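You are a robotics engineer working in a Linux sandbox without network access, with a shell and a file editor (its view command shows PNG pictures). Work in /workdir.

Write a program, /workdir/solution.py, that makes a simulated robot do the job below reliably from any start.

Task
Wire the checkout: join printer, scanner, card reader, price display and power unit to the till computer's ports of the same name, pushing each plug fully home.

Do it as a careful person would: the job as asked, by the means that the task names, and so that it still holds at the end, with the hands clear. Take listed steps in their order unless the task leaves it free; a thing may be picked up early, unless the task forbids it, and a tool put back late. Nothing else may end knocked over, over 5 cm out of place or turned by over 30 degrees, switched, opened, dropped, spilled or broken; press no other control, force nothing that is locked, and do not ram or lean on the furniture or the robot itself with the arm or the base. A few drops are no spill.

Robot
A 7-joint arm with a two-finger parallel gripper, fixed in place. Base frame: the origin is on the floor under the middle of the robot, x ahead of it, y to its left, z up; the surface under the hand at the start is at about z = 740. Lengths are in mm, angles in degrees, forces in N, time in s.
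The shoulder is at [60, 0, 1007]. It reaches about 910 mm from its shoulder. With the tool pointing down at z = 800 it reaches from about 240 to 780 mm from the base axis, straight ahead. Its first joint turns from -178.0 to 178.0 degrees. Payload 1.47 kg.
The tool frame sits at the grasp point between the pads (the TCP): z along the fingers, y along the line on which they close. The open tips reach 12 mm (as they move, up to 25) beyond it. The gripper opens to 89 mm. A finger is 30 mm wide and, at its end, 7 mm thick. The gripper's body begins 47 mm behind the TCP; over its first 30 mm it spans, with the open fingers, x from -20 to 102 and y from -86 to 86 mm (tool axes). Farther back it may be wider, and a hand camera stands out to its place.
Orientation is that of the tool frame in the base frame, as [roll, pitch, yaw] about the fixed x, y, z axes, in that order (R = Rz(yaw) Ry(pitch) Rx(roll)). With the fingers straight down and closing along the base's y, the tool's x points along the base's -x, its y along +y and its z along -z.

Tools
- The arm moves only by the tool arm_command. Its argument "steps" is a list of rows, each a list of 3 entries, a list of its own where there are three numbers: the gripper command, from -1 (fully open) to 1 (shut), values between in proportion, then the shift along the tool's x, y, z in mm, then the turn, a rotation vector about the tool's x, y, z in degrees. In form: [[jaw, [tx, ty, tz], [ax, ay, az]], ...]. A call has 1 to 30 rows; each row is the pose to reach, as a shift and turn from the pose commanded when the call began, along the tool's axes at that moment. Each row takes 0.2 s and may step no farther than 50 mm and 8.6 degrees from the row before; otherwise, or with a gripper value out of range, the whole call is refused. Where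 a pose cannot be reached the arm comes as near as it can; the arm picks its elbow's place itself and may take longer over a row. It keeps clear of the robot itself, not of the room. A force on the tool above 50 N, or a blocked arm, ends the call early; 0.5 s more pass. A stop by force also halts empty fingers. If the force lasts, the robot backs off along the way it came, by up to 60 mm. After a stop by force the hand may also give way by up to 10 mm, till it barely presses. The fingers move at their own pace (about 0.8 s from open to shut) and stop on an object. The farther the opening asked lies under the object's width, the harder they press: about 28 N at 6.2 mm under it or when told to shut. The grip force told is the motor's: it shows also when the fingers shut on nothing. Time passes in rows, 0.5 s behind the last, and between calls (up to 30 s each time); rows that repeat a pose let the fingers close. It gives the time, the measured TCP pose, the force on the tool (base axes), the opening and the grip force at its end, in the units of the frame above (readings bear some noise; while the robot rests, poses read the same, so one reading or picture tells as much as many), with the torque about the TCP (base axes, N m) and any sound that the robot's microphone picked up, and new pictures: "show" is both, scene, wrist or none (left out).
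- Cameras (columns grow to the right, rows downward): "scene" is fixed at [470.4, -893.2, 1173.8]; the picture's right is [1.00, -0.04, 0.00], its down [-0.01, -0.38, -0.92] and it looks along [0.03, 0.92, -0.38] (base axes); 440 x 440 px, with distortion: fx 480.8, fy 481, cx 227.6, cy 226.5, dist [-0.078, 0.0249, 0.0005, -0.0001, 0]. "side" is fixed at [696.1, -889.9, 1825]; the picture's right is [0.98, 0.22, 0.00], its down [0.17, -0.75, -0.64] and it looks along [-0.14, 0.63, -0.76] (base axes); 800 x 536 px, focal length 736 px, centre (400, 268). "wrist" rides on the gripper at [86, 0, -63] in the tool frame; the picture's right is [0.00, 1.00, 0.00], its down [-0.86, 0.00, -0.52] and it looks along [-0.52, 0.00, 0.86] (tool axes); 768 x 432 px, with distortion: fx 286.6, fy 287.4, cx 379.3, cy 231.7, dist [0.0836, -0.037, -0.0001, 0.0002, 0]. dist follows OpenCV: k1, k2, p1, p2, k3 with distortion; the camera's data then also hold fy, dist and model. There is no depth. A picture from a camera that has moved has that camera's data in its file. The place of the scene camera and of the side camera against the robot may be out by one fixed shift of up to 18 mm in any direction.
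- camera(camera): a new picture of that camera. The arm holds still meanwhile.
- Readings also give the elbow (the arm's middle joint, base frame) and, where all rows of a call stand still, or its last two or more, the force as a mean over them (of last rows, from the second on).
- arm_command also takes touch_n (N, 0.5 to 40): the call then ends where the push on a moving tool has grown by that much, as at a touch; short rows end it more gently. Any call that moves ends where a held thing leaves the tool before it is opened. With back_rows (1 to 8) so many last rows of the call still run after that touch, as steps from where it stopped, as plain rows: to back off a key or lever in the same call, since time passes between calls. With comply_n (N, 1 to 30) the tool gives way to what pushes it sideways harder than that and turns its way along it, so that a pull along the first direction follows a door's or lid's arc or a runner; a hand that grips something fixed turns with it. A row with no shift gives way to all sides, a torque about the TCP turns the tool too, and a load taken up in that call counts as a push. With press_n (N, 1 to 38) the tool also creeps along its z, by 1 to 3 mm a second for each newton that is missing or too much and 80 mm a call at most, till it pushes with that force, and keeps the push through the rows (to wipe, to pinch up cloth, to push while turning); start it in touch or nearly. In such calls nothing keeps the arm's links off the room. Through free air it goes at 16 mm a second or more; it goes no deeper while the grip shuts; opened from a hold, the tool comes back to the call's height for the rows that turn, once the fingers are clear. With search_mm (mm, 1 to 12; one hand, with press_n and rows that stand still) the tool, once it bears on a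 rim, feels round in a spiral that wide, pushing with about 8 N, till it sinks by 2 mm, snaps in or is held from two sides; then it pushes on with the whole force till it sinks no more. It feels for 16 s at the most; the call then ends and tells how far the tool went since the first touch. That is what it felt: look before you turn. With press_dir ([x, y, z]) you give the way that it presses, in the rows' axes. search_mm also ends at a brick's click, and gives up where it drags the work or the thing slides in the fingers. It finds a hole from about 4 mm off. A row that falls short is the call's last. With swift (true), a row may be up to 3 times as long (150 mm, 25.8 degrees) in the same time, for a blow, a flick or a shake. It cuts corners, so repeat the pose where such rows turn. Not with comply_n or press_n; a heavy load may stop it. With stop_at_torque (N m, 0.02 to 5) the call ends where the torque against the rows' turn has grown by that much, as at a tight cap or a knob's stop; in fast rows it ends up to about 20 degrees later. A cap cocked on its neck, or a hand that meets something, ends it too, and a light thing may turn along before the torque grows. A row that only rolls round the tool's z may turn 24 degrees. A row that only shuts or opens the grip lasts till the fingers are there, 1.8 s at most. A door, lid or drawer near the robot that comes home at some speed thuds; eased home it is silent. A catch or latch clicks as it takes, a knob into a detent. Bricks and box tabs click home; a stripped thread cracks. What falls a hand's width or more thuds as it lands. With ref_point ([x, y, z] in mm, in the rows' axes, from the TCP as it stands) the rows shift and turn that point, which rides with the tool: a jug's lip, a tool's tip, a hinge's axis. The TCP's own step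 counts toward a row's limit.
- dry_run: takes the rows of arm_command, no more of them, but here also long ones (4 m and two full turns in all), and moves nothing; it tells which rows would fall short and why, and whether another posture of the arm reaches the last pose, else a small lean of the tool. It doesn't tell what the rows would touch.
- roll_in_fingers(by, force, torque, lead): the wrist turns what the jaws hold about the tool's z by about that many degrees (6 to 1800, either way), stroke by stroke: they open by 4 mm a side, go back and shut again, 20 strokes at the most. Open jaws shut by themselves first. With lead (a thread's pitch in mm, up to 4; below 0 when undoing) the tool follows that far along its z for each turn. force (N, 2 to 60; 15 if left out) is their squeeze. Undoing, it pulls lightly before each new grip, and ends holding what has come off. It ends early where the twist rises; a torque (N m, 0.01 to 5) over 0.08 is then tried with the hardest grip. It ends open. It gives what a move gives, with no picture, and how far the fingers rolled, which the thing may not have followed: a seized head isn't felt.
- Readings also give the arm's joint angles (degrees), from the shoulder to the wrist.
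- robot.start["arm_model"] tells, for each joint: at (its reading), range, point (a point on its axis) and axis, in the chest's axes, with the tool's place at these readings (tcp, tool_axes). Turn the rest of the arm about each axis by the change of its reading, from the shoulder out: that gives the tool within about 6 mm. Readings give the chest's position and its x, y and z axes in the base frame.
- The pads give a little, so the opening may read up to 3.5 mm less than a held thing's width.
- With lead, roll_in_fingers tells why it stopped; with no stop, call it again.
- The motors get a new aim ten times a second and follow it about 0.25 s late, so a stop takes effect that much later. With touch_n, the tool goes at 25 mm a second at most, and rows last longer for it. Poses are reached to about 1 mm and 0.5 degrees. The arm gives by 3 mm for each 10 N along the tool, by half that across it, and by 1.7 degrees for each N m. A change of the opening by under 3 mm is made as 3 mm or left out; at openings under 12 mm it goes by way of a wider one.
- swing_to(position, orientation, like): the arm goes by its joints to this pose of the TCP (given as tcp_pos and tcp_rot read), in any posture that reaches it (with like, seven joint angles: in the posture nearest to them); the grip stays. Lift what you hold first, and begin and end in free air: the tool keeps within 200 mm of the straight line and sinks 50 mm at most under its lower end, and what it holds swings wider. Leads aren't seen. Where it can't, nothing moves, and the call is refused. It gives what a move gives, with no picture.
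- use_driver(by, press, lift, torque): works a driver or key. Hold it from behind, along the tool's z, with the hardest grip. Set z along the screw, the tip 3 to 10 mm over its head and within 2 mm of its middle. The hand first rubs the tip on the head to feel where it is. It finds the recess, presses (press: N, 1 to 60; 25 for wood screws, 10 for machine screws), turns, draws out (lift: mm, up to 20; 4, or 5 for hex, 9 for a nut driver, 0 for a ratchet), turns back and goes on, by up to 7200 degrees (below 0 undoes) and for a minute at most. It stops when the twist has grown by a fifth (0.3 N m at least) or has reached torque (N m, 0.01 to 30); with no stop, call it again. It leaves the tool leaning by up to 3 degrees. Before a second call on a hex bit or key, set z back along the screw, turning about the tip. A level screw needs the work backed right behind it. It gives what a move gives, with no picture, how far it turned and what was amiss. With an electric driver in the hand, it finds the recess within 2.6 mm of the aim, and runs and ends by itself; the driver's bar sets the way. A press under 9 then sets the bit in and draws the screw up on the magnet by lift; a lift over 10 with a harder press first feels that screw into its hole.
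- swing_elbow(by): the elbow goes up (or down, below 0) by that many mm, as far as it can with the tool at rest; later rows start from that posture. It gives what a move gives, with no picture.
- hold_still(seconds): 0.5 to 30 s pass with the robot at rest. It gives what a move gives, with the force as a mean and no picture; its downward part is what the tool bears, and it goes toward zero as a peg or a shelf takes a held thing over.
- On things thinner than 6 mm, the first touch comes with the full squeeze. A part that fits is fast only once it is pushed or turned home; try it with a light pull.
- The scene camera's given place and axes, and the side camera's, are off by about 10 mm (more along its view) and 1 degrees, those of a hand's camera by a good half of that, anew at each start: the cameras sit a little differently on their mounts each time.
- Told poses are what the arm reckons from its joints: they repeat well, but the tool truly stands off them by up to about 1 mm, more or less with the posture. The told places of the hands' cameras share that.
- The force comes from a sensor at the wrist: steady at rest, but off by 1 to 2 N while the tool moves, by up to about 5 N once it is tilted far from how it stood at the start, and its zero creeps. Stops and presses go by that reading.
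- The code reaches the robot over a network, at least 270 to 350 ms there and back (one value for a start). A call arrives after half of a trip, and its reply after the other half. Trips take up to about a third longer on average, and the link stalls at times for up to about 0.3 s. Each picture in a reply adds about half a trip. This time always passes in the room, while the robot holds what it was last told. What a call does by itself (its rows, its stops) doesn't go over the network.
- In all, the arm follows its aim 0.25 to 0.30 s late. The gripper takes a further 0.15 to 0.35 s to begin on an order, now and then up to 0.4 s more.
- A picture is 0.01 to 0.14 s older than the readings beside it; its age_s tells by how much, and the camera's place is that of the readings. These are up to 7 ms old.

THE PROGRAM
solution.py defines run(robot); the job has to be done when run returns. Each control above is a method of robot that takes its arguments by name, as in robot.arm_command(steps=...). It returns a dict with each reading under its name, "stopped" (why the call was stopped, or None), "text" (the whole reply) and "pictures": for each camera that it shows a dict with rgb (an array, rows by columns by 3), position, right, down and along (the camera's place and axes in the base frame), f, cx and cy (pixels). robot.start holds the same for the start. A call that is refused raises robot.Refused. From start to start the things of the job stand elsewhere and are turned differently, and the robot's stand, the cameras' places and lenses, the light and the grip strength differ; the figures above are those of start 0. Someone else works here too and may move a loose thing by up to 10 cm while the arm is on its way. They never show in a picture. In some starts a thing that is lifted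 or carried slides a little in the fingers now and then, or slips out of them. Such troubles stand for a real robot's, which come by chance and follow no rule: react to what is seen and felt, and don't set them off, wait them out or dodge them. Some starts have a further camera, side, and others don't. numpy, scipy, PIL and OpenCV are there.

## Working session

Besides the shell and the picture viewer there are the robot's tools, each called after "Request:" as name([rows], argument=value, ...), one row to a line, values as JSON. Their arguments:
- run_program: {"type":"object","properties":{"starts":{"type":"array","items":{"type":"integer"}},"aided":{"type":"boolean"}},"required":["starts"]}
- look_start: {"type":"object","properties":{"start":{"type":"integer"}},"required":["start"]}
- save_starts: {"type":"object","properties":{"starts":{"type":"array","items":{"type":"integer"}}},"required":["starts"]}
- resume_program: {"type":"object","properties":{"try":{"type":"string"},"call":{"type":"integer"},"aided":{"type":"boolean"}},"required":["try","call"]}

Start 0 reads:
clock: 0.0
tcp_pos: [422.1, -327.7, 1060.9]
tcp_rot: [179.9, 0.1, -180.0]
contact_force: [0.0, 0.0, 0.0]
moment: [0.0, 0.0, 0.0]
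grip_width: 89.0
grasp_force: 0.1
joint angles: [-56.6, 1.8, 14.6, 99.5, -0.3, 78.8, 138.1]
elbow: [104.2, -43.1, 1297.9]
chest position: [0.2, 0.0, 1007.1]
chest axes: [[1.0, 0.0004, 0.0], [-0.0004, 1.0, 0.0], [0.0, 0.0, 1.0]]
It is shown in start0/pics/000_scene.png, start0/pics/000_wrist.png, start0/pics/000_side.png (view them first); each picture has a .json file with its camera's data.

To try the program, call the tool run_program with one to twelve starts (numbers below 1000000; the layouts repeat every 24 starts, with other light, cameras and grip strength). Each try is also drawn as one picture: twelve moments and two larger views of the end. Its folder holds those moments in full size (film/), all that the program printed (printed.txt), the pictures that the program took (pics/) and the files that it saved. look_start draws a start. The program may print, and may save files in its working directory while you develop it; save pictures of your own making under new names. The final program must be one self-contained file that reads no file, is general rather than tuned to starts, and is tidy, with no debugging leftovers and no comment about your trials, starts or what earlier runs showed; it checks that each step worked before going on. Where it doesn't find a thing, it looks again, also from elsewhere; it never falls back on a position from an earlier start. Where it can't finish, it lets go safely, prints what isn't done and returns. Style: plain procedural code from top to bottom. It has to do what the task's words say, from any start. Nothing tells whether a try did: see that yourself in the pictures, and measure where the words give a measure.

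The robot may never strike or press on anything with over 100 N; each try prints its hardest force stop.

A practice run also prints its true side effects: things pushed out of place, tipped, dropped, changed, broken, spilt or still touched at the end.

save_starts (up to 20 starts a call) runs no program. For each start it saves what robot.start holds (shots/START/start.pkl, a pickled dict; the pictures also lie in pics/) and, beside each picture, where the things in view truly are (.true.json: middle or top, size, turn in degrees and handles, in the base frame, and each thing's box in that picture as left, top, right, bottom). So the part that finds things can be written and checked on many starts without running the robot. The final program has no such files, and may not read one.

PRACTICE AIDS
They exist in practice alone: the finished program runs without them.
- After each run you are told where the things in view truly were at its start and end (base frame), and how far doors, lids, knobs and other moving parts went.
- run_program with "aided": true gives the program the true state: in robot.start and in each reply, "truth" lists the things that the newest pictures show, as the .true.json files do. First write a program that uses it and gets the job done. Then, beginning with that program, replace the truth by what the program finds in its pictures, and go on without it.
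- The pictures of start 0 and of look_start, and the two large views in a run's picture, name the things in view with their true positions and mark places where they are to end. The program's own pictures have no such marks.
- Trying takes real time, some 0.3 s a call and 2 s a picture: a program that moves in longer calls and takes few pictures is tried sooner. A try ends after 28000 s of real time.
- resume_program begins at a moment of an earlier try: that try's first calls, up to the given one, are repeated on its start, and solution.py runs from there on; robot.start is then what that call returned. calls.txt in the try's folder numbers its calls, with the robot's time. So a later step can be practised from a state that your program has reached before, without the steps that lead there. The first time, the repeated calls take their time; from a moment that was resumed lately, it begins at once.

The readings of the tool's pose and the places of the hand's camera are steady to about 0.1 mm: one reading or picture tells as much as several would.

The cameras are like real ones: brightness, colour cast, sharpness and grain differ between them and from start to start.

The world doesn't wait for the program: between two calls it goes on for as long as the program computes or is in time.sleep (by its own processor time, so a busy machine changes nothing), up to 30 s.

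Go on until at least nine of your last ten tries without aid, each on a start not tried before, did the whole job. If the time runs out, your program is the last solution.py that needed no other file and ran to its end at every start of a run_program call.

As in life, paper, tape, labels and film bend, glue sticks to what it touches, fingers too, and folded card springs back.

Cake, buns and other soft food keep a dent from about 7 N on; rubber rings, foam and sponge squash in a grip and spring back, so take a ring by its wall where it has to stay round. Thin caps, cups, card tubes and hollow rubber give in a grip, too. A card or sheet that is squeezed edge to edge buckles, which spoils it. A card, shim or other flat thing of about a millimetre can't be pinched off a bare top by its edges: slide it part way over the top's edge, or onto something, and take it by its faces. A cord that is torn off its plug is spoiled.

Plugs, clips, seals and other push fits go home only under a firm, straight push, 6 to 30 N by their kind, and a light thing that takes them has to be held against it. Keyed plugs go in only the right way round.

```bash
cd /workdir; ls -laR . | head -50; cat start0/pics/*.json; nproc; free -g; python3 -c "import cv2, numpy, scipy; print(cv2.__version__, numpy.__version__, scipy.__version__)"
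```

```text
.:
total 16
drwxr-xr-x  4 agent agent 4096 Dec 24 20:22 .
drwxr-xr-x 22 root  root  4096 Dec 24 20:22 ..
drwxr-xr-x  2 agent agent 4096 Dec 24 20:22 pics
drwxr-xr-x  3 agent agent 4096 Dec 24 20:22 start0

./pics:
total 8
drwxr-xr-x 2 agent agent 4096 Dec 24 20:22 .
drwxr-xr-x 4 agent agent 4096 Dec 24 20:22 ..

./start0:
total 12
drwxr-xr-x 3 agent agent 4096 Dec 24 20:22 .
drwxr-xr-x 4 agent agent 4096 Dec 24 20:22 ..
drwxr-xr-x 2 agent agent 4096 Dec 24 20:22 pics

./start0/pics:
total 1288
drwxr-xr-x 2 agent agent   4096 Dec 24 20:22 .
drwxr-xr-x 3 agent agent   4096 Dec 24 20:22 ..
-rw-r--r-- 1 agent agent    275 Jan  1  1970 000_scene.json
-rw-r--r-- 1 agent agent 244975 Jan  1  1970 000_scene.png
-rw-r--r-- 1 agent agent    196 Jan  1  1970 000_side.json
-rw-r--r-- 1 agent agent 623133 Jan  1  1970 000_side.png
-rw-r--r-- 1 agent agent    273 Jan  1  1970 000_wrist.json
-rw-r--r-- 1 agent agent 425477 Jan  1  1970 000_wrist.png
{"position": [470.4, -893.2, 1173.8], "right": [0.9994, -0.0352, 0.0], "down": [-0.0134, -0.3813, -0.9243], "along": [0.0326, 0.9238, -0.3816], "f": 480.8, "cx": 227.6, "cy": 226.5, "fy": 481.0, "dist": [-0.078, 0.0249, 0.0005, -0.0001, 0], "model": "radial", "age_s": 0.045}{"position": [696.1, -889.9, 1825.0], "right": [0.9752, 0.2211, 0.0], "down": [0.1691, -0.7456, -0.6446], "along": [-0.1425, 0.6286, -0.7646], "f": 736.3, "cx": 400.0, "cy": 268.0, "age_s": 0.036}{"position": [335.4, -327.2, 1125.3], "right": [-0.0009, 1.0, 0.0022], "down": [0.8556, -0.0003, 0.5177], "along": [0.5177, 0.0024, -0.8556], "f": 286.6, "cx": 379.3, "cy": 231.7, "fy": 287.4, "dist": [0.0836, -0.037, -0.0001, 0.0002, 0], "model": "radial", "age_s": 0.019}2
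               total        used        free      shared  buff/cache   available
Mem:               3           0           3           0           0           3
Swap:              0           0           0
4.12.0 2.3.5 1.16.1
```

View /workdir/start0/pics/000_scene.png

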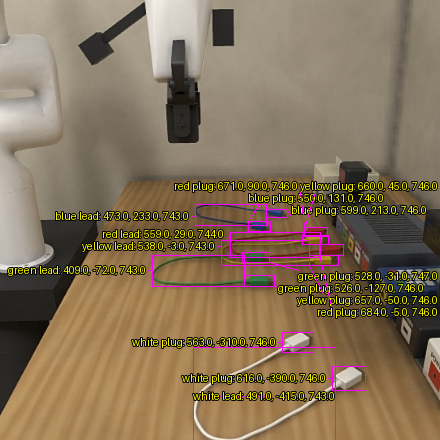

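View /workdir/start0/pics/000_wrist.png

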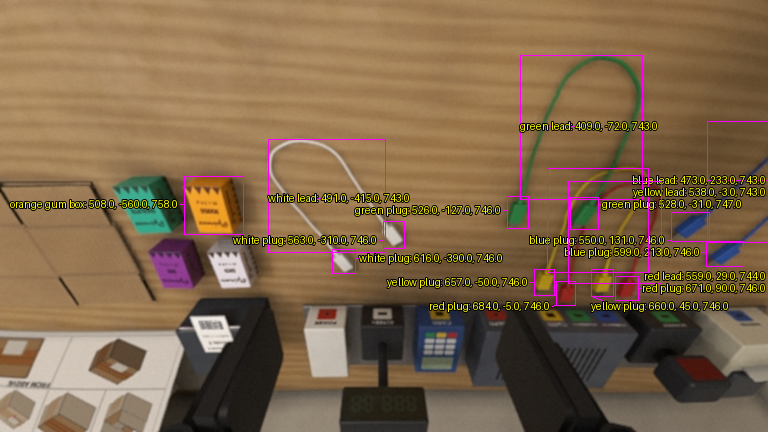

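View /workdir/start0/pics/000_side.png

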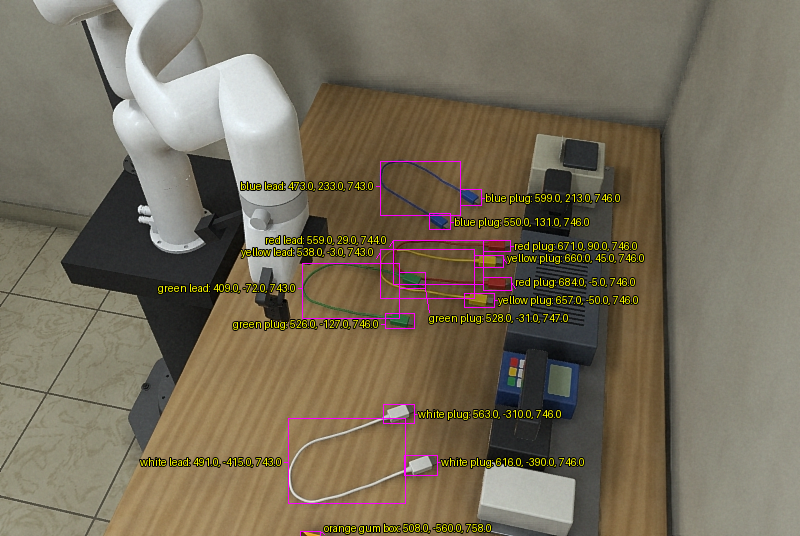

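Request:
save_starts(starts=[0,1,2,3,4,5,6,7,8,9,10,11])

```text
shots/0: start.pkl, pics/000_scene.true.json, pics/000_wrist.true.json, pics/000_side.true.json
shots/1: start.pkl, pics/000_scene.true.json, pics/000_wrist.true.json, pics/000_side.true.json
shots/2: start.pkl, pics/000_scene.true.json, pics/000_wrist.true.json, pics/000_side.true.json
shots/3: start.pkl, pics/000_scene.true.json, pics/000_wrist.true.json, pics/000_side.true.json
shots/4: start.pkl, pics/000_scene.true.json, pics/000_wrist.true.json, pics/000_side.true.json
shots/5: start.pkl, pics/000_scene.true.json, pics/000_wrist.true.json, pics/000_side.true.json
shots/6: start.pkl, pics/000_scene.true.json, pics/000_wrist.true.json, pics/000_side.true.json
shots/7: start.pkl, pics/000_scene.true.json, pics/000_wrist.true.json, pics/000_side.true.json
shots/8: start.pkl, pics/000_scene.true.json, pics/000_wrist.true.json, pics/000_side.true.json
shots/9: start.pkl, pics/000_scene.true.json, pics/000_wrist.true.json, pics/000_side.true.json
shots/10: start.pkl, pics/000_scene.true.json, pics/000_wrist.true.json, pics/000_side.true.json
shots/11: start.pkl, pics/000_scene.true.json, pics/000_wrist.true.json, pics/000_side.true.json
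```

```bash
cd /workdir; ls -R shots/0 shots/1; cat shots/0/pics/000_wrist.true.json; echo; cat shots/0/pics/000_side.true.json; python3 -c "
import pickle
d=pickle.load(open('shots/0/start.pkl','rb'))
for k,v in d.items():
    if k=='pictures':
        for c,p in v.items(): print(c,{a:(b.shape if a=='rgb' else b) for a,b in p.items()})
    else: print(k,v)
"
```

```text
shots/0:
pics
start.pkl

shots/0/pics:
000_scene.json
000_scene.png
000_scene.true.json
000_side.json
000_side.png
000_side.true.json
000_wrist.json
000_wrist.png
000_wrist.true.json

shots/1:
pics
start.pkl

shots/1/pics:
000_scene.json
000_scene.png
000_scene.true.json
000_side.json
000_side.png
000_side.true.json
000_wrist.json
000_wrist.png
000_wrist.true.json
{"time_s": 0.0, "things": [{"name": "blue lead", "centre": [473.0, 233.0, 743.0], "corners": [[405.0, 234.0, 742.0], [530.0, 143.0, 746.0], [579.0, 225.0, 746.0], [432.0, 292.0, 742.0]], "top_z": 746.0, "box": [707, 121, 828, 242]}, {"name": "blue plug", "centre": [599.0, 213.0, 746.0], "size": [19.0, 13.0, 51.0], "yaw": -121.0, "tilt": 90, "foot_top_z": [740.0, 753.0], "box": [706, 241, 743, 266]}, {"name": "blue plug", "centre": [550.0, 131.0, 746.0], "size": [19.0, 13.0, 51.0], "yaw": -121.0, "tilt": 90, "foot_top_z": [740.0, 753.0], "box": [671, 212, 709, 241]}, {"name": "green lead", "centre": [409.0, -72.0, 743.0], "corners": [[343.0, -106.0, 742.0], [502.0, -126.0, 746.0], [505.0, -26.0, 747.0], [360.0, -31.0, 742.0]], "top_z": 747.0, "box": [520, 55, 642, 199]}, {"name": "green plug", "centre": [528.0, -31.0, 747.0], "size": [19.0, 13.0, 51.0], "yaw": -102.0, "tilt": 89, "foot_top_z": [740.0, 754.0], "box": [570, 197, 598, 229]}, {"name": "green plug", "centre": [526.0, -127.0, 746.0], "size": [19.0, 13.0, 51.0], "yaw": -92.0, "tilt":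 90, "foot_top_z": [740.0, 753.0], "box": [507, 196, 528, 228]}, {"name": "yellow lead", "centre": [538.0, -3.0, 743.0], "corners": [[471.0, 30.0, 742.0], [476.0, -36.0, 742.0], [632.0, -50.0, 746.0], [635.0, 42.0, 746.0]], "top_z": 746.0, "box": [547, 168, 648, 272]}, {"name": "yellow plug", "centre": [660.0, 45.0, 746.0], "size": [19.0, 13.0, 55.0], "yaw": -82.0, "tilt": 90, "foot_top_z": [740.0, 753.0], "box": [591, 269, 613, 296]}, {"name": "yellow plug", "centre": [657.0, -50.0, 746.0], "size": [19.0, 13.0, 55.0], "yaw": -90.0, "tilt": 90, "foot_top_z": [740.0, 753.0], "box": [534, 269, 554, 295]}, {"name": "white lead", "centre": [491.0, -415.0, 743.0], "corners": [[424.0, -419.0, 742.0], [456.0, -480.0, 742.0], [597.0, -403.0, 746.0], [544.0, -323.0, 746.0]], "top_z": 746.0, "box": [268, 139, 385, 252]}, {"name": "white plug", "centre": [563.0, -310.0, 746.0], "size": [19.0, 13.0, 51.0], "yaw": -57.0, "tilt": 90, "foot_top_z": [740.0, 753.0], "box": [383, 221, 404, 248]}, {"name": "white plug", "centre": [616.0, -390.0, 746.0], "size": [19.0, 13.0, 51.0], "yaw": -57.0, "tilt": 90, "foot_top_z": [740.0, 753.0], "box": [332, 249, 355, 273]}, {"name": "red lead", "centre": [559.0, 29.0, 744.0], "corners": [[491.0, 55.0, 746.0], [493.0, -5.0, 744.0], [660.0, -8.0, 746.0], [647.0, 87.0, 746.0]], "top_z": 746.0, "box": [568, 181, 661, 283]}, {"name": "red plug", "centre": [671.0, 90.0, 746.0], "size": [19.0, 13.0, 52.0], "yaw": -83.0, "tilt": 90, "foot_top_z": [740.0, 753.0], "box": [615, 276, 638, 300]}, {"name": "red plug", "centre": [684.0, -5.0, 746.0], "size": [19.0, 13.0, 52.0], "yaw": -83.0, "tilt": 90, "foot_top_z": [740.0, 753.0], "box": [556, 281, 575, 305]}, {"name": "orange gum box", "centre": [508.0, -560.0, 758.0], "size": [45.0, 70.0, 36.0], "yaw": -92.0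, "tilt": 0, "foot_top_z": [740.0, 776.0], "box": [184, 176, 243, 234]}]}
{"time_s": 0.0, "things": [{"name": "blue lead", "centre": [473.0, 233.0, 743.0], "corners": [[405.0, 234.0, 742.0], [530.0, 143.0, 746.0], [579.0, 225.0, 746.0], [432.0, 292.0, 742.0]], "top_z": 746.0, "box": [380, 161, 460, 215]}, {"name": "blue plug", "centre": [599.0, 213.0, 746.0], "size": [19.0, 13.0, 51.0], "yaw": -121.0, "tilt": 90, "foot_top_z": [740.0, 753.0], "box": [460, 189, 481, 205]}, {"name": "blue plug", "centre": [550.0, 131.0, 746.0], "size": [19.0, 13.0, 51.0], "yaw": -121.0, "tilt": 90, "foot_top_z": [740.0, 753.0], "box": [429, 213, 450, 229]}, {"name": "green lead", "centre": [409.0, -72.0, 743.0], "corners": [[343.0, -106.0, 742.0], [502.0, -126.0, 746.0], [505.0, -26.0, 747.0], [360.0, -31.0, 742.0]], "top_z": 747.0, "box": [302, 263, 399, 318]}, {"name": "green plug", "centre": [528.0, -31.0, 747.0], "size": [19.0, 13.0, 51.0], "yaw": -102.0, "tilt": 89, "foot_top_z": [740.0, 754.0], "box": [399, 272, 425, 288]}, {"name": "green plug", "centre": [526.0, -127.0, 746.0], "size": [19.0, 13.0, 51.0], "yaw": -92.0, "tilt": 90, "foot_top_z": [740.0, 753.0], "box": [385, 313, 414, 328]}, {"name": "yellow lead", "centre": [538.0, -3.0, 743.0], "corners": [[471.0, 30.0, 742.0], [476.0, -36.0, 742.0], [632.0, -50.0, 746.0], [635.0, 42.0, 746.0]], "top_z": 746.0, "box": [380, 249, 474, 298]}, {"name": "yellow plug", "centre": [660.0, 45.0, 746.0], "size": [19.0, 13.0, 55.0], "yaw": -82.0, "tilt": 90, "foot_top_z": [740.0, 753.0], "box": [474, 255, 503, 267]}, {"name": "yellow plug", "centre": [657.0, -50.0, 746.0], "size": [19.0, 13.0, 55.0], "yaw": -90.0, "tilt": 90, "foot_top_z": [740.0, 753.0], "box": [464, 293, 494, 307]}, {"name": "white lead", "centre": [491.0, -415.0, 743.0],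 "corners": [[424.0, -419.0, 742.0], [456.0, -480.0, 742.0], [597.0, -403.0, 746.0], [544.0, -323.0, 746.0]], "top_z": 746.0, "box": [288, 418, 405, 503]}, {"name": "white plug", "centre": [563.0, -310.0, 746.0], "size": [19.0, 13.0, 51.0], "yaw": -57.0, "tilt": 90, "foot_top_z": [740.0, 753.0], "box": [383, 404, 414, 423]}, {"name": "white plug", "centre": [616.0, -390.0, 746.0], "size": [19.0, 13.0, 51.0], "yaw": -57.0, "tilt": 90, "foot_top_z": [740.0, 753.0], "box": [404, 455, 437, 475]}, {"name": "red lead", "centre": [559.0, 29.0, 744.0], "corners": [[491.0, 55.0, 746.0], [493.0, -5.0, 744.0], [660.0, -8.0, 746.0], [647.0, 87.0, 746.0]], "top_z": 746.0, "box": [393, 240, 483, 284]}, {"name": "red plug", "centre": [671.0, 90.0, 746.0], "size": [19.0, 13.0, 52.0], "yaw": -83.0, "tilt": 90, "foot_top_z": [740.0, 753.0], "box": [483, 240, 510, 251]}, {"name": "red plug", "centre": [684.0, -5.0, 746.0], "size": [19.0, 13.0, 52.0], "yaw": -83.0, "tilt": 90, "foot_top_z": [740.0, 753.0], "box": [483, 277, 511, 290]}, {"name": "orange gum box", "centre": [508.0, -560.0, 758.0], "size": [45.0, 70.0, 36.0], "yaw": -92.0, "tilt": 0, "foot_top_z": [740.0, 776.0], "box": [300, 531, 320, 536]}]}stopped None
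text clock: 0.0
tcp_pos: [422.1, -327.7, 1060.9]
tcp_rot: [179.9, 0.1, -180.0]
contact_force: [0.0, 0.0, 0.0]
moment: [0.0, 0.0, 0.0]
grip_width: 89.0
grasp_force: 0.1
joint angles: [-56.6, 1.8, 14.6, 99.5, -0.3, 78.8, 138.1]
elbow: [104.2, -43.1, 1297.9]
chest position: [0.2, 0.0, 1007.1]
chest axes: [[1.0, 0.0004, 0.0], [-0.0004, 1.0, 0.0], [0.0, 0.0, 1.0]]
clock 0.0
tcp_pos [422.1, -327.7, 1060.9]
tcp_rot [179.9, 0.1, -180.0]
contact_force [0.0, 0.0, 0.0]
moment [0.0, 0.0, 0.0]
grip_width 89.0
grasp_force 0.1
joint angles [-56.6, 1.8, 14.6, 99.5, -0.3, 78.8, 138.1]
elbow [104.2, -43.1, 1297.9]
chest position [0.2, 0.0, 1007.1]
chest axes [[1.0, 0.0004, 0.0], [-0.0004, 1.0, 0.0], [0.0, 0.0, 1.0]]
scene {'position': array([ 470.4, -893.2, 1173.8]), 'right': array([ 0.9994, -0.0352,  0.    ]), 'down': array([-0.0134, -0.3813, -0.9243]), 'along': array([ 0.0326,  0.9238, -0.3816]), 'f': 480.8, 'cx': 227.6, 'cy': 226.5, 'fy': 481.0, 'dist': array([-0.078 ,  0.0249,  0.0005, -0.0001,  0.    ]), 'model': 'radial', 'age_s': 0.045, 'rgb': (440, 440, 3)}
wrist {'position': array([ 335.4, -327.2, 1125.3]), 'right': array([-9.0e-04,  1.0e+00,  2.2e-03]), 'down': array([ 8.556e-01, -3.000e-04,  5.177e-01]), 'along': array([ 0.5177,  0.0024, -0.8556]), 'f': 286.6, 'cx': 379.3, 'cy': 231.7, 'fy': 287.4, 'dist': array([ 0.0836, -0.037 , -0.0001,  0.0002,  0.    ]), 'model': 'radial', 'age_s': 0.019, 'rgb': (432, 768, 3)}
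side {'position': array([ 696.1, -889.9, 1825. ]), 'right': array([0.9752, 0.2211, 0.    ]), 'down': array([ 0.1691, -0.7456, -0.6446]), 'along': array([-0.1425,  0.6286, -0.7646]), 'f': 736.3, 'cx': 400.0, 'cy': 268.0, 'age_s': 0.036, 'rgb': (536, 800, 3)}
arm_model {'at': [-56.6, 1.77, 14.64, 99.5, -0.34, 78.79, 138.1], 'range': [[-175.0, 175.0], [-116.0, 118.0], [-175.0, 175.0], [-3.0, 181.0], [-175.0, 175.0], [-95.0, 178.0], [-175.0, 175.0]], 'point': [[60.0, 0.0, 0.0], [60.0, 0.0, 0.0], [65.0, -7.6, 292.9], [104.0, -42.6, 291.3], [365.0, -277.5, 300.7], [365.0, -277.5, 300.7], [421.6, -328.0, 203.7]], 'axis': [[0.0, 0.0, 1.0], [0.8349, 0.5504, 0.0], [0.017, -0.0258, 0.9995], [0.6687, 0.7435, 0.0078], [0.7303, -0.6548, -0.1945], [0.6679, 0.7443, 0.002], [0.0012, 0.0016, -1.0]], 'slides': [False, False, False, False, False, False, False], 'tcp': [421.8, -327.8, 53.9], 'tool_axes': [[-1.0, 0.0001, -0.0012], [0.0001, 1.0, 0.0016], [0.0012, 0.0016, -1.0]]}
```

```bash
cd /workdir; mkdir -p tmp; python3 -c "
import cv2, numpy as np
for nm,r in (('a',range(0,6)),('b',range(6,12))):
    ims=[cv2.imread(f'shots/{i}/pics/000_wrist.png') for i in r]
    print([i.shape for i in ims])
    ims=[cv2.resize(i,(768,432)) for i in ims]
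    cv2.imwrite(f'tmp/w_{nm}.png',np.vstack([np.hstack(ims[k:k+2]) for k in (0,2,4)]))
    ims=[cv2.imread(f'shots/{i}/pics/000_side.png') for i in r]
    print([i.shape for i in ims])
    ims=[cv2.resize(i,(800,536)) for i in ims]
    cv2.imwrite(f'tmp/s_{nm}.png',np.vstack([np.hstack(ims[k:k+2]) for k in (0,2,4)]))
import pickle
for i in range(12):
    d=pickle.load(open(f'shots/{i}/start.pkl','rb'))
    print(i,d['tcp_pos'],d['tcp_rot'],d['chest position'],d['joint angles'],list(d['pictures']),d['pictures']['wrist']['f'],d['pictures']['wrist']['position'],d['pictures']['scene']['position'],d['pictures']['side']['position'])
"
```

```text
[(432, 768, 3), (432, 768, 3), (432, 768, 3), (432, 768, 3), (432, 768, 3), (432, 768, 3)]
[(536, 800, 3), (536, 800, 3), (536, 800, 3), (536, 800, 3), (536, 800, 3), (536, 800, 3)]
[(432, 768, 3), (432, 768, 3), (432, 768, 3), (432, 768, 3), (432, 768, 3), (432, 768, 3)]
[(536, 800, 3), (536, 800, 3), (536, 800, 3), (536, 800, 3), (536, 800, 3), (536, 800, 3)]
0 [422.1, -327.7, 1060.9] [179.9, 0.1, -180.0] [0.2, 0.0, 1007.1] [-56.6, 1.8, 14.6, 99.5, -0.3, 78.8, 138.1] ['scene', 'wrist', 'side'] 286.6 [ 335.4 -327.2 1125.3] [ 470.4 -893.2 1173.8] [ 696.1 -889.9 1825. ]
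1 [382.9, 261.1, 1100.2] [179.9, 0.0, 179.9] [-0.0, -0.1, 1007.0] [39.1, -12.0, -0.2, 107.9, 0.0, 84.1, -141.0] ['scene', 'wrist', 'side'] 286.6 [ 297.5  260.6 1164.6] [ 247.9 -735.9 1111.6] [  52.7 -572.7 1849.8]
2 [367.9, 57.5, 1092.3] [-180.0, 0.0, 180.0] [-0.1, -0.0, 1007.1] [72.8, -46.8, -38.6, 123.5, -27.2, 95.6, -138.6] ['scene', 'wrist', 'side'] 286.6 [ 281.    57.1 1157.2] [ 241.1 -796.1 1370.1] [  -34.5 -1381.9  1748.7]
3 [374.3, -273.1, 1092.5] [-179.8, 0.1, -179.9] [-0.0, -0.2, 1006.9] [-35.7, -12.1, -4.6, 109.2, -1.1, 82.7, 139.9] ['scene', 'wrist', 'side'] 286.6 [ 288.5 -273.2 1156.7] [ 402.  -879.8 1181.6] [  486.7 -1313.2  1963.6]
4 [258.1, -299.6, 1068.6] [180.0, 0.0, -179.9] [0.0, -0.1, 1006.9] [-55.0, -23.2, -1.2, 123.0, -0.5, 80.3, 123.9] ['scene', 'wrist', 'side'] 286.6 [ 172.4 -299.2 1133.1] [ 184.  -824.3 1777.5] [ 753.4 -632.2 1530.7]
5 [356.2, -40.5, 1090.1] [-179.9, 0.1, 180.0] [-0.0, 0.2, 1007.1] [71.0, -60.7, -41.2, 124.1, -36.7, 105.6, -143.5] ['scene', 'wrist', 'side'] 286.6 [ 269.5  -40.1 1154.5] [ 501.  -557.9 1475.6] [ 247.2  545.2 1637.4]
6 [362.1, 168.4, 1028.7] [-180.0, 0.0, -179.9] [-0.1, 0.1, 1006.8] [60.9, -29.3, -25.7, 131.3, -12.6, 75.9, -138.8] ['scene', 'wrist', 'side'] 286.6 [ 275.4  168.7 1093.3] [-164.1 -904.7 2077.6] [ 173.1 -511.  1535.5]
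7 [358.8, -291.9, 1086.7] [-179.9, 0.1, -179.9] [0.1, -0.0, 1007.1] [-32.8, -12.0, -10.2, 109.8, -2.1, 81.9, 137.5] ['scene', 'wrist', 'side'] 286.6 [ 273.8 -292.  1151.4] [ 152.5  399.8 1597. ] [ 610.8 -708.4 1413.3]
8 [392.8, -43.5, 1056.7] [180.0, 0.1, -179.9] [0.0, -0.0, 1007.0] [68.9, -54.4, -48.0, 125.5, -37.4, 96.0, -148.7] ['scene', 'wrist', 'side'] 286.6 [ 307.   -44.2 1121.4] [ 297.1 -731.4 1418.5] [   59.1 -1304.8  1838.9]
9 [462.9, -7.2, 1067.0] [180.0, 0.0, -179.9] [-0.1, 0.1, 1006.9] [-92.9, -52.1, 59.0, 112.2, 43.1, 98.2, 140.3] ['scene', 'wrist', 'side'] 286.6 [ 377.3   -7.4 1131.3] [ 525.4 -535.4 1575.2] [ 219.   470.4 1605.2]
10 [368.9, 195.2, 1107.7] [-179.9, 0.0, 180.0] [-0.1, -0.0, 1007.0] [60.0, -23.3, -21.5, 114.8, -8.4, 87.1, -139.4] ['scene', 'wrist', 'side'] 286.6 [ 283.1  194.1 1172.5] [ 283.  -637.6 1459.9] [-462.8 -959.7 1728.2]
11 [302.3, 339.5, 1025.3] [-179.9, 0.0, -179.9] [0.0, 0.1, 1006.9] [52.3, -11.8, 2.0, 119.8, 0.4, 72.0, -126.0] ['scene', 'wrist', 'side'] 286.6 [ 216.8  339.8 1090.1] [ 423.3 -794.2 1132.4] [ -109.7 -1038.   1924.4]
```

View /workdir/tmp/w_a.png

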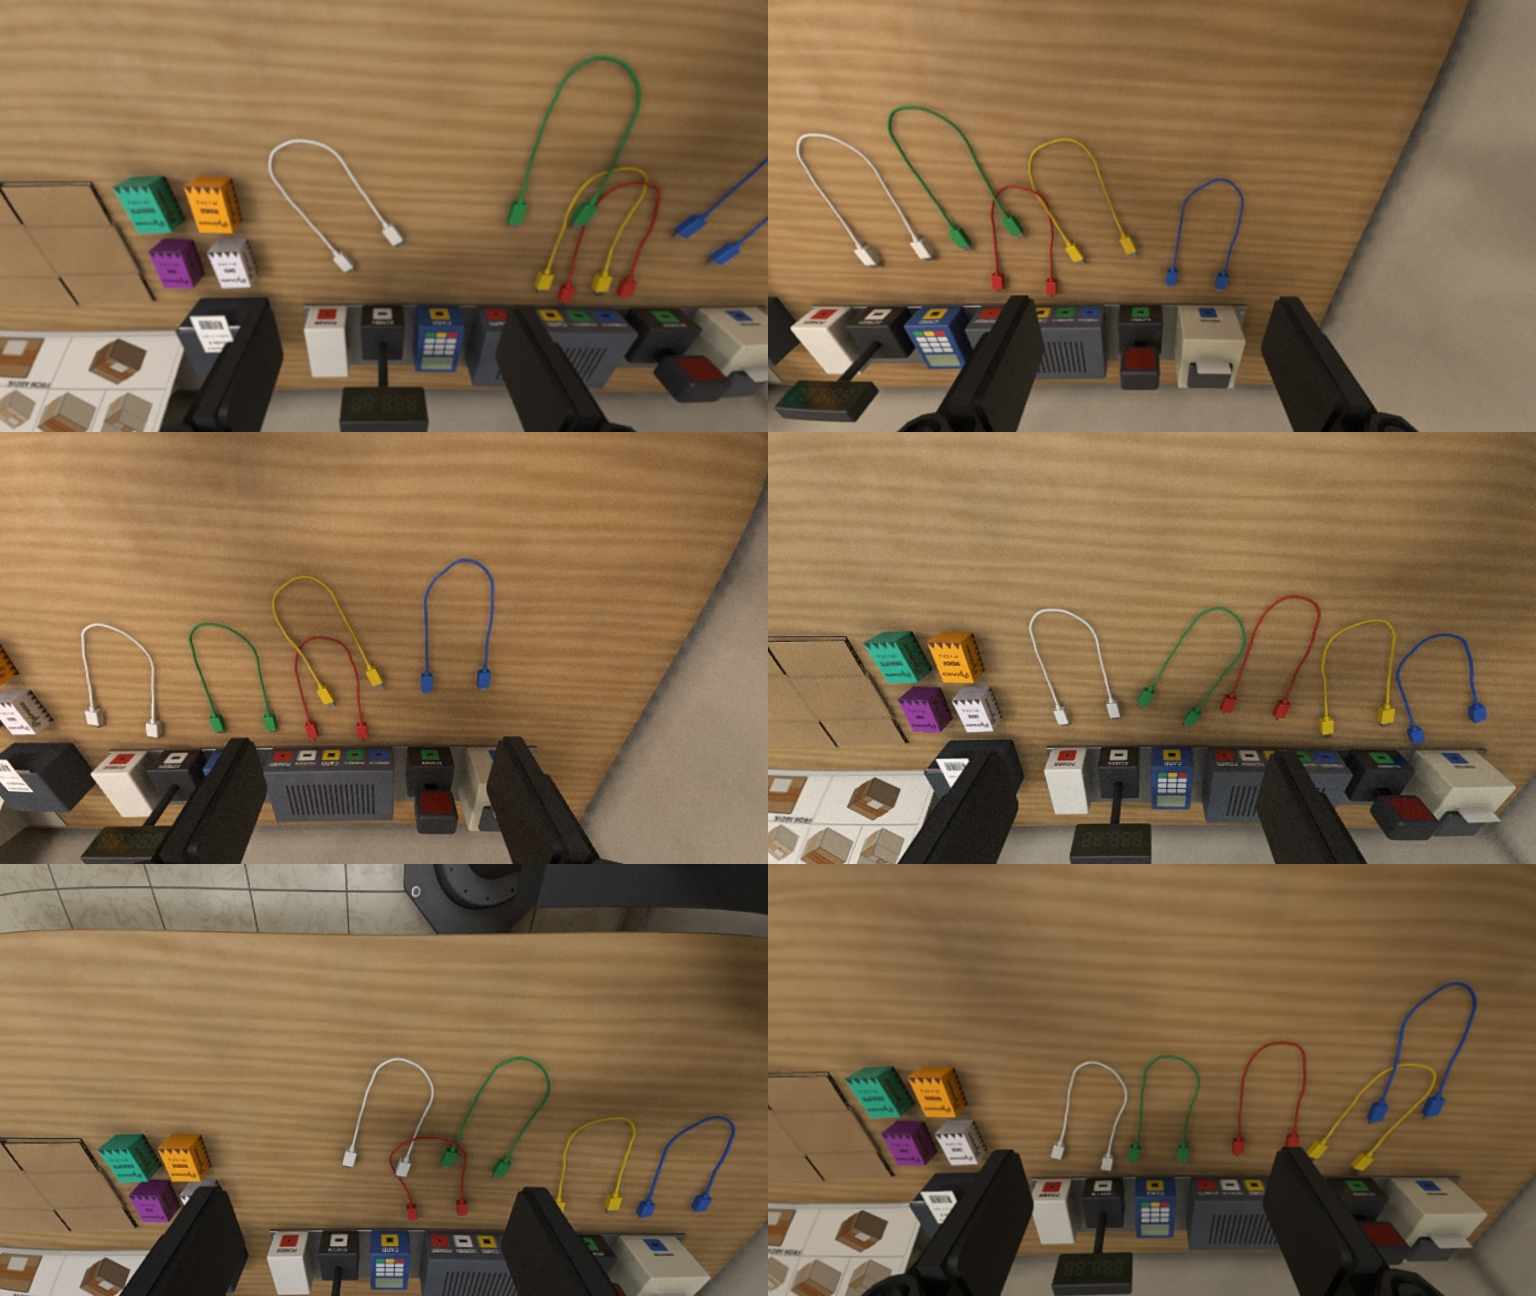

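View /workdir/tmp/s_a.png

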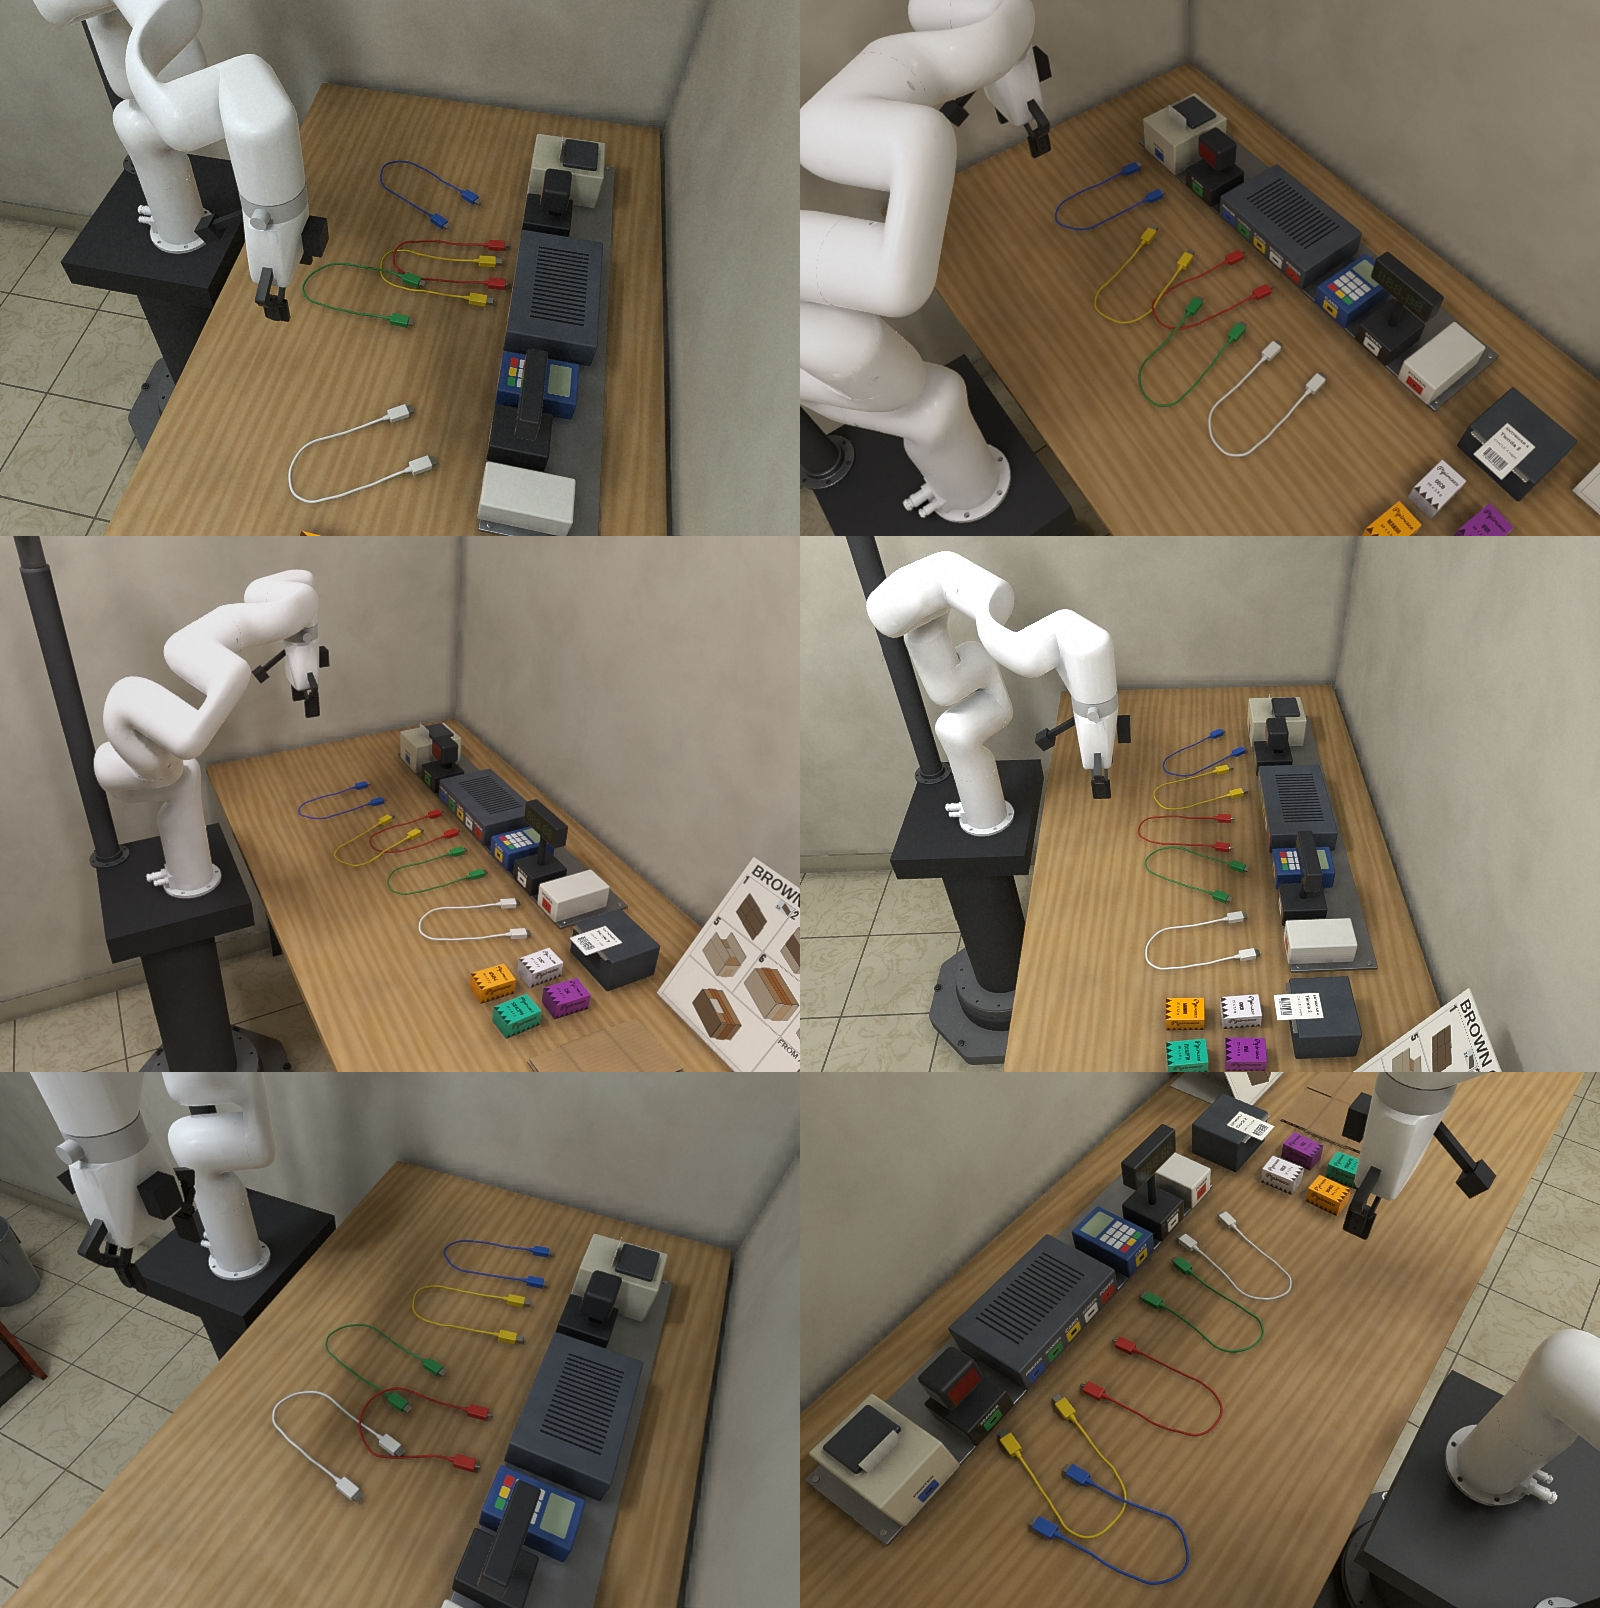

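Request:
save_starts(starts=[12,13,14,15,16,17,18,19,20,21,22,23])

```text
shots/12: start.pkl, pics/000_scene.true.json, pics/000_wrist.true.json, pics/000_side.true.json
shots/13: start.pkl, pics/000_scene.true.json, pics/000_wrist.true.json, pics/000_side.true.json
shots/14: start.pkl, pics/000_scene.true.json, pics/000_wrist.true.json, pics/000_side.true.json
shots/15: start.pkl, pics/000_scene.true.json, pics/000_wrist.true.json, pics/000_side.true.json
shots/16: start.pkl, pics/000_scene.true.json, pics/000_wrist.true.json, pics/000_side.true.json
shots/17: start.pkl, pics/000_scene.true.json, pics/000_wrist.true.json, pics/000_side.true.json
shots/18: start.pkl, pics/000_scene.true.json, pics/000_wrist.true.json, pics/000_side.true.json
shots/19: start.pkl, pics/000_scene.true.json, pics/000_wrist.true.json, pics/000_side.true.json
shots/20: start.pkl, pics/000_scene.true.json, pics/000_wrist.true.json, pics/000_side.true.json
shots/21: start.pkl, pics/000_scene.true.json, pics/000_wrist.true.json, pics/000_side.true.json
shots/22: start.pkl, pics/000_scene.true.json, pics/000_wrist.true.json, pics/000_side.true.json
shots/23: start.pkl, pics/000_scene.true.json, pics/000_wrist.true.json, pics/000_side.true.json
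```

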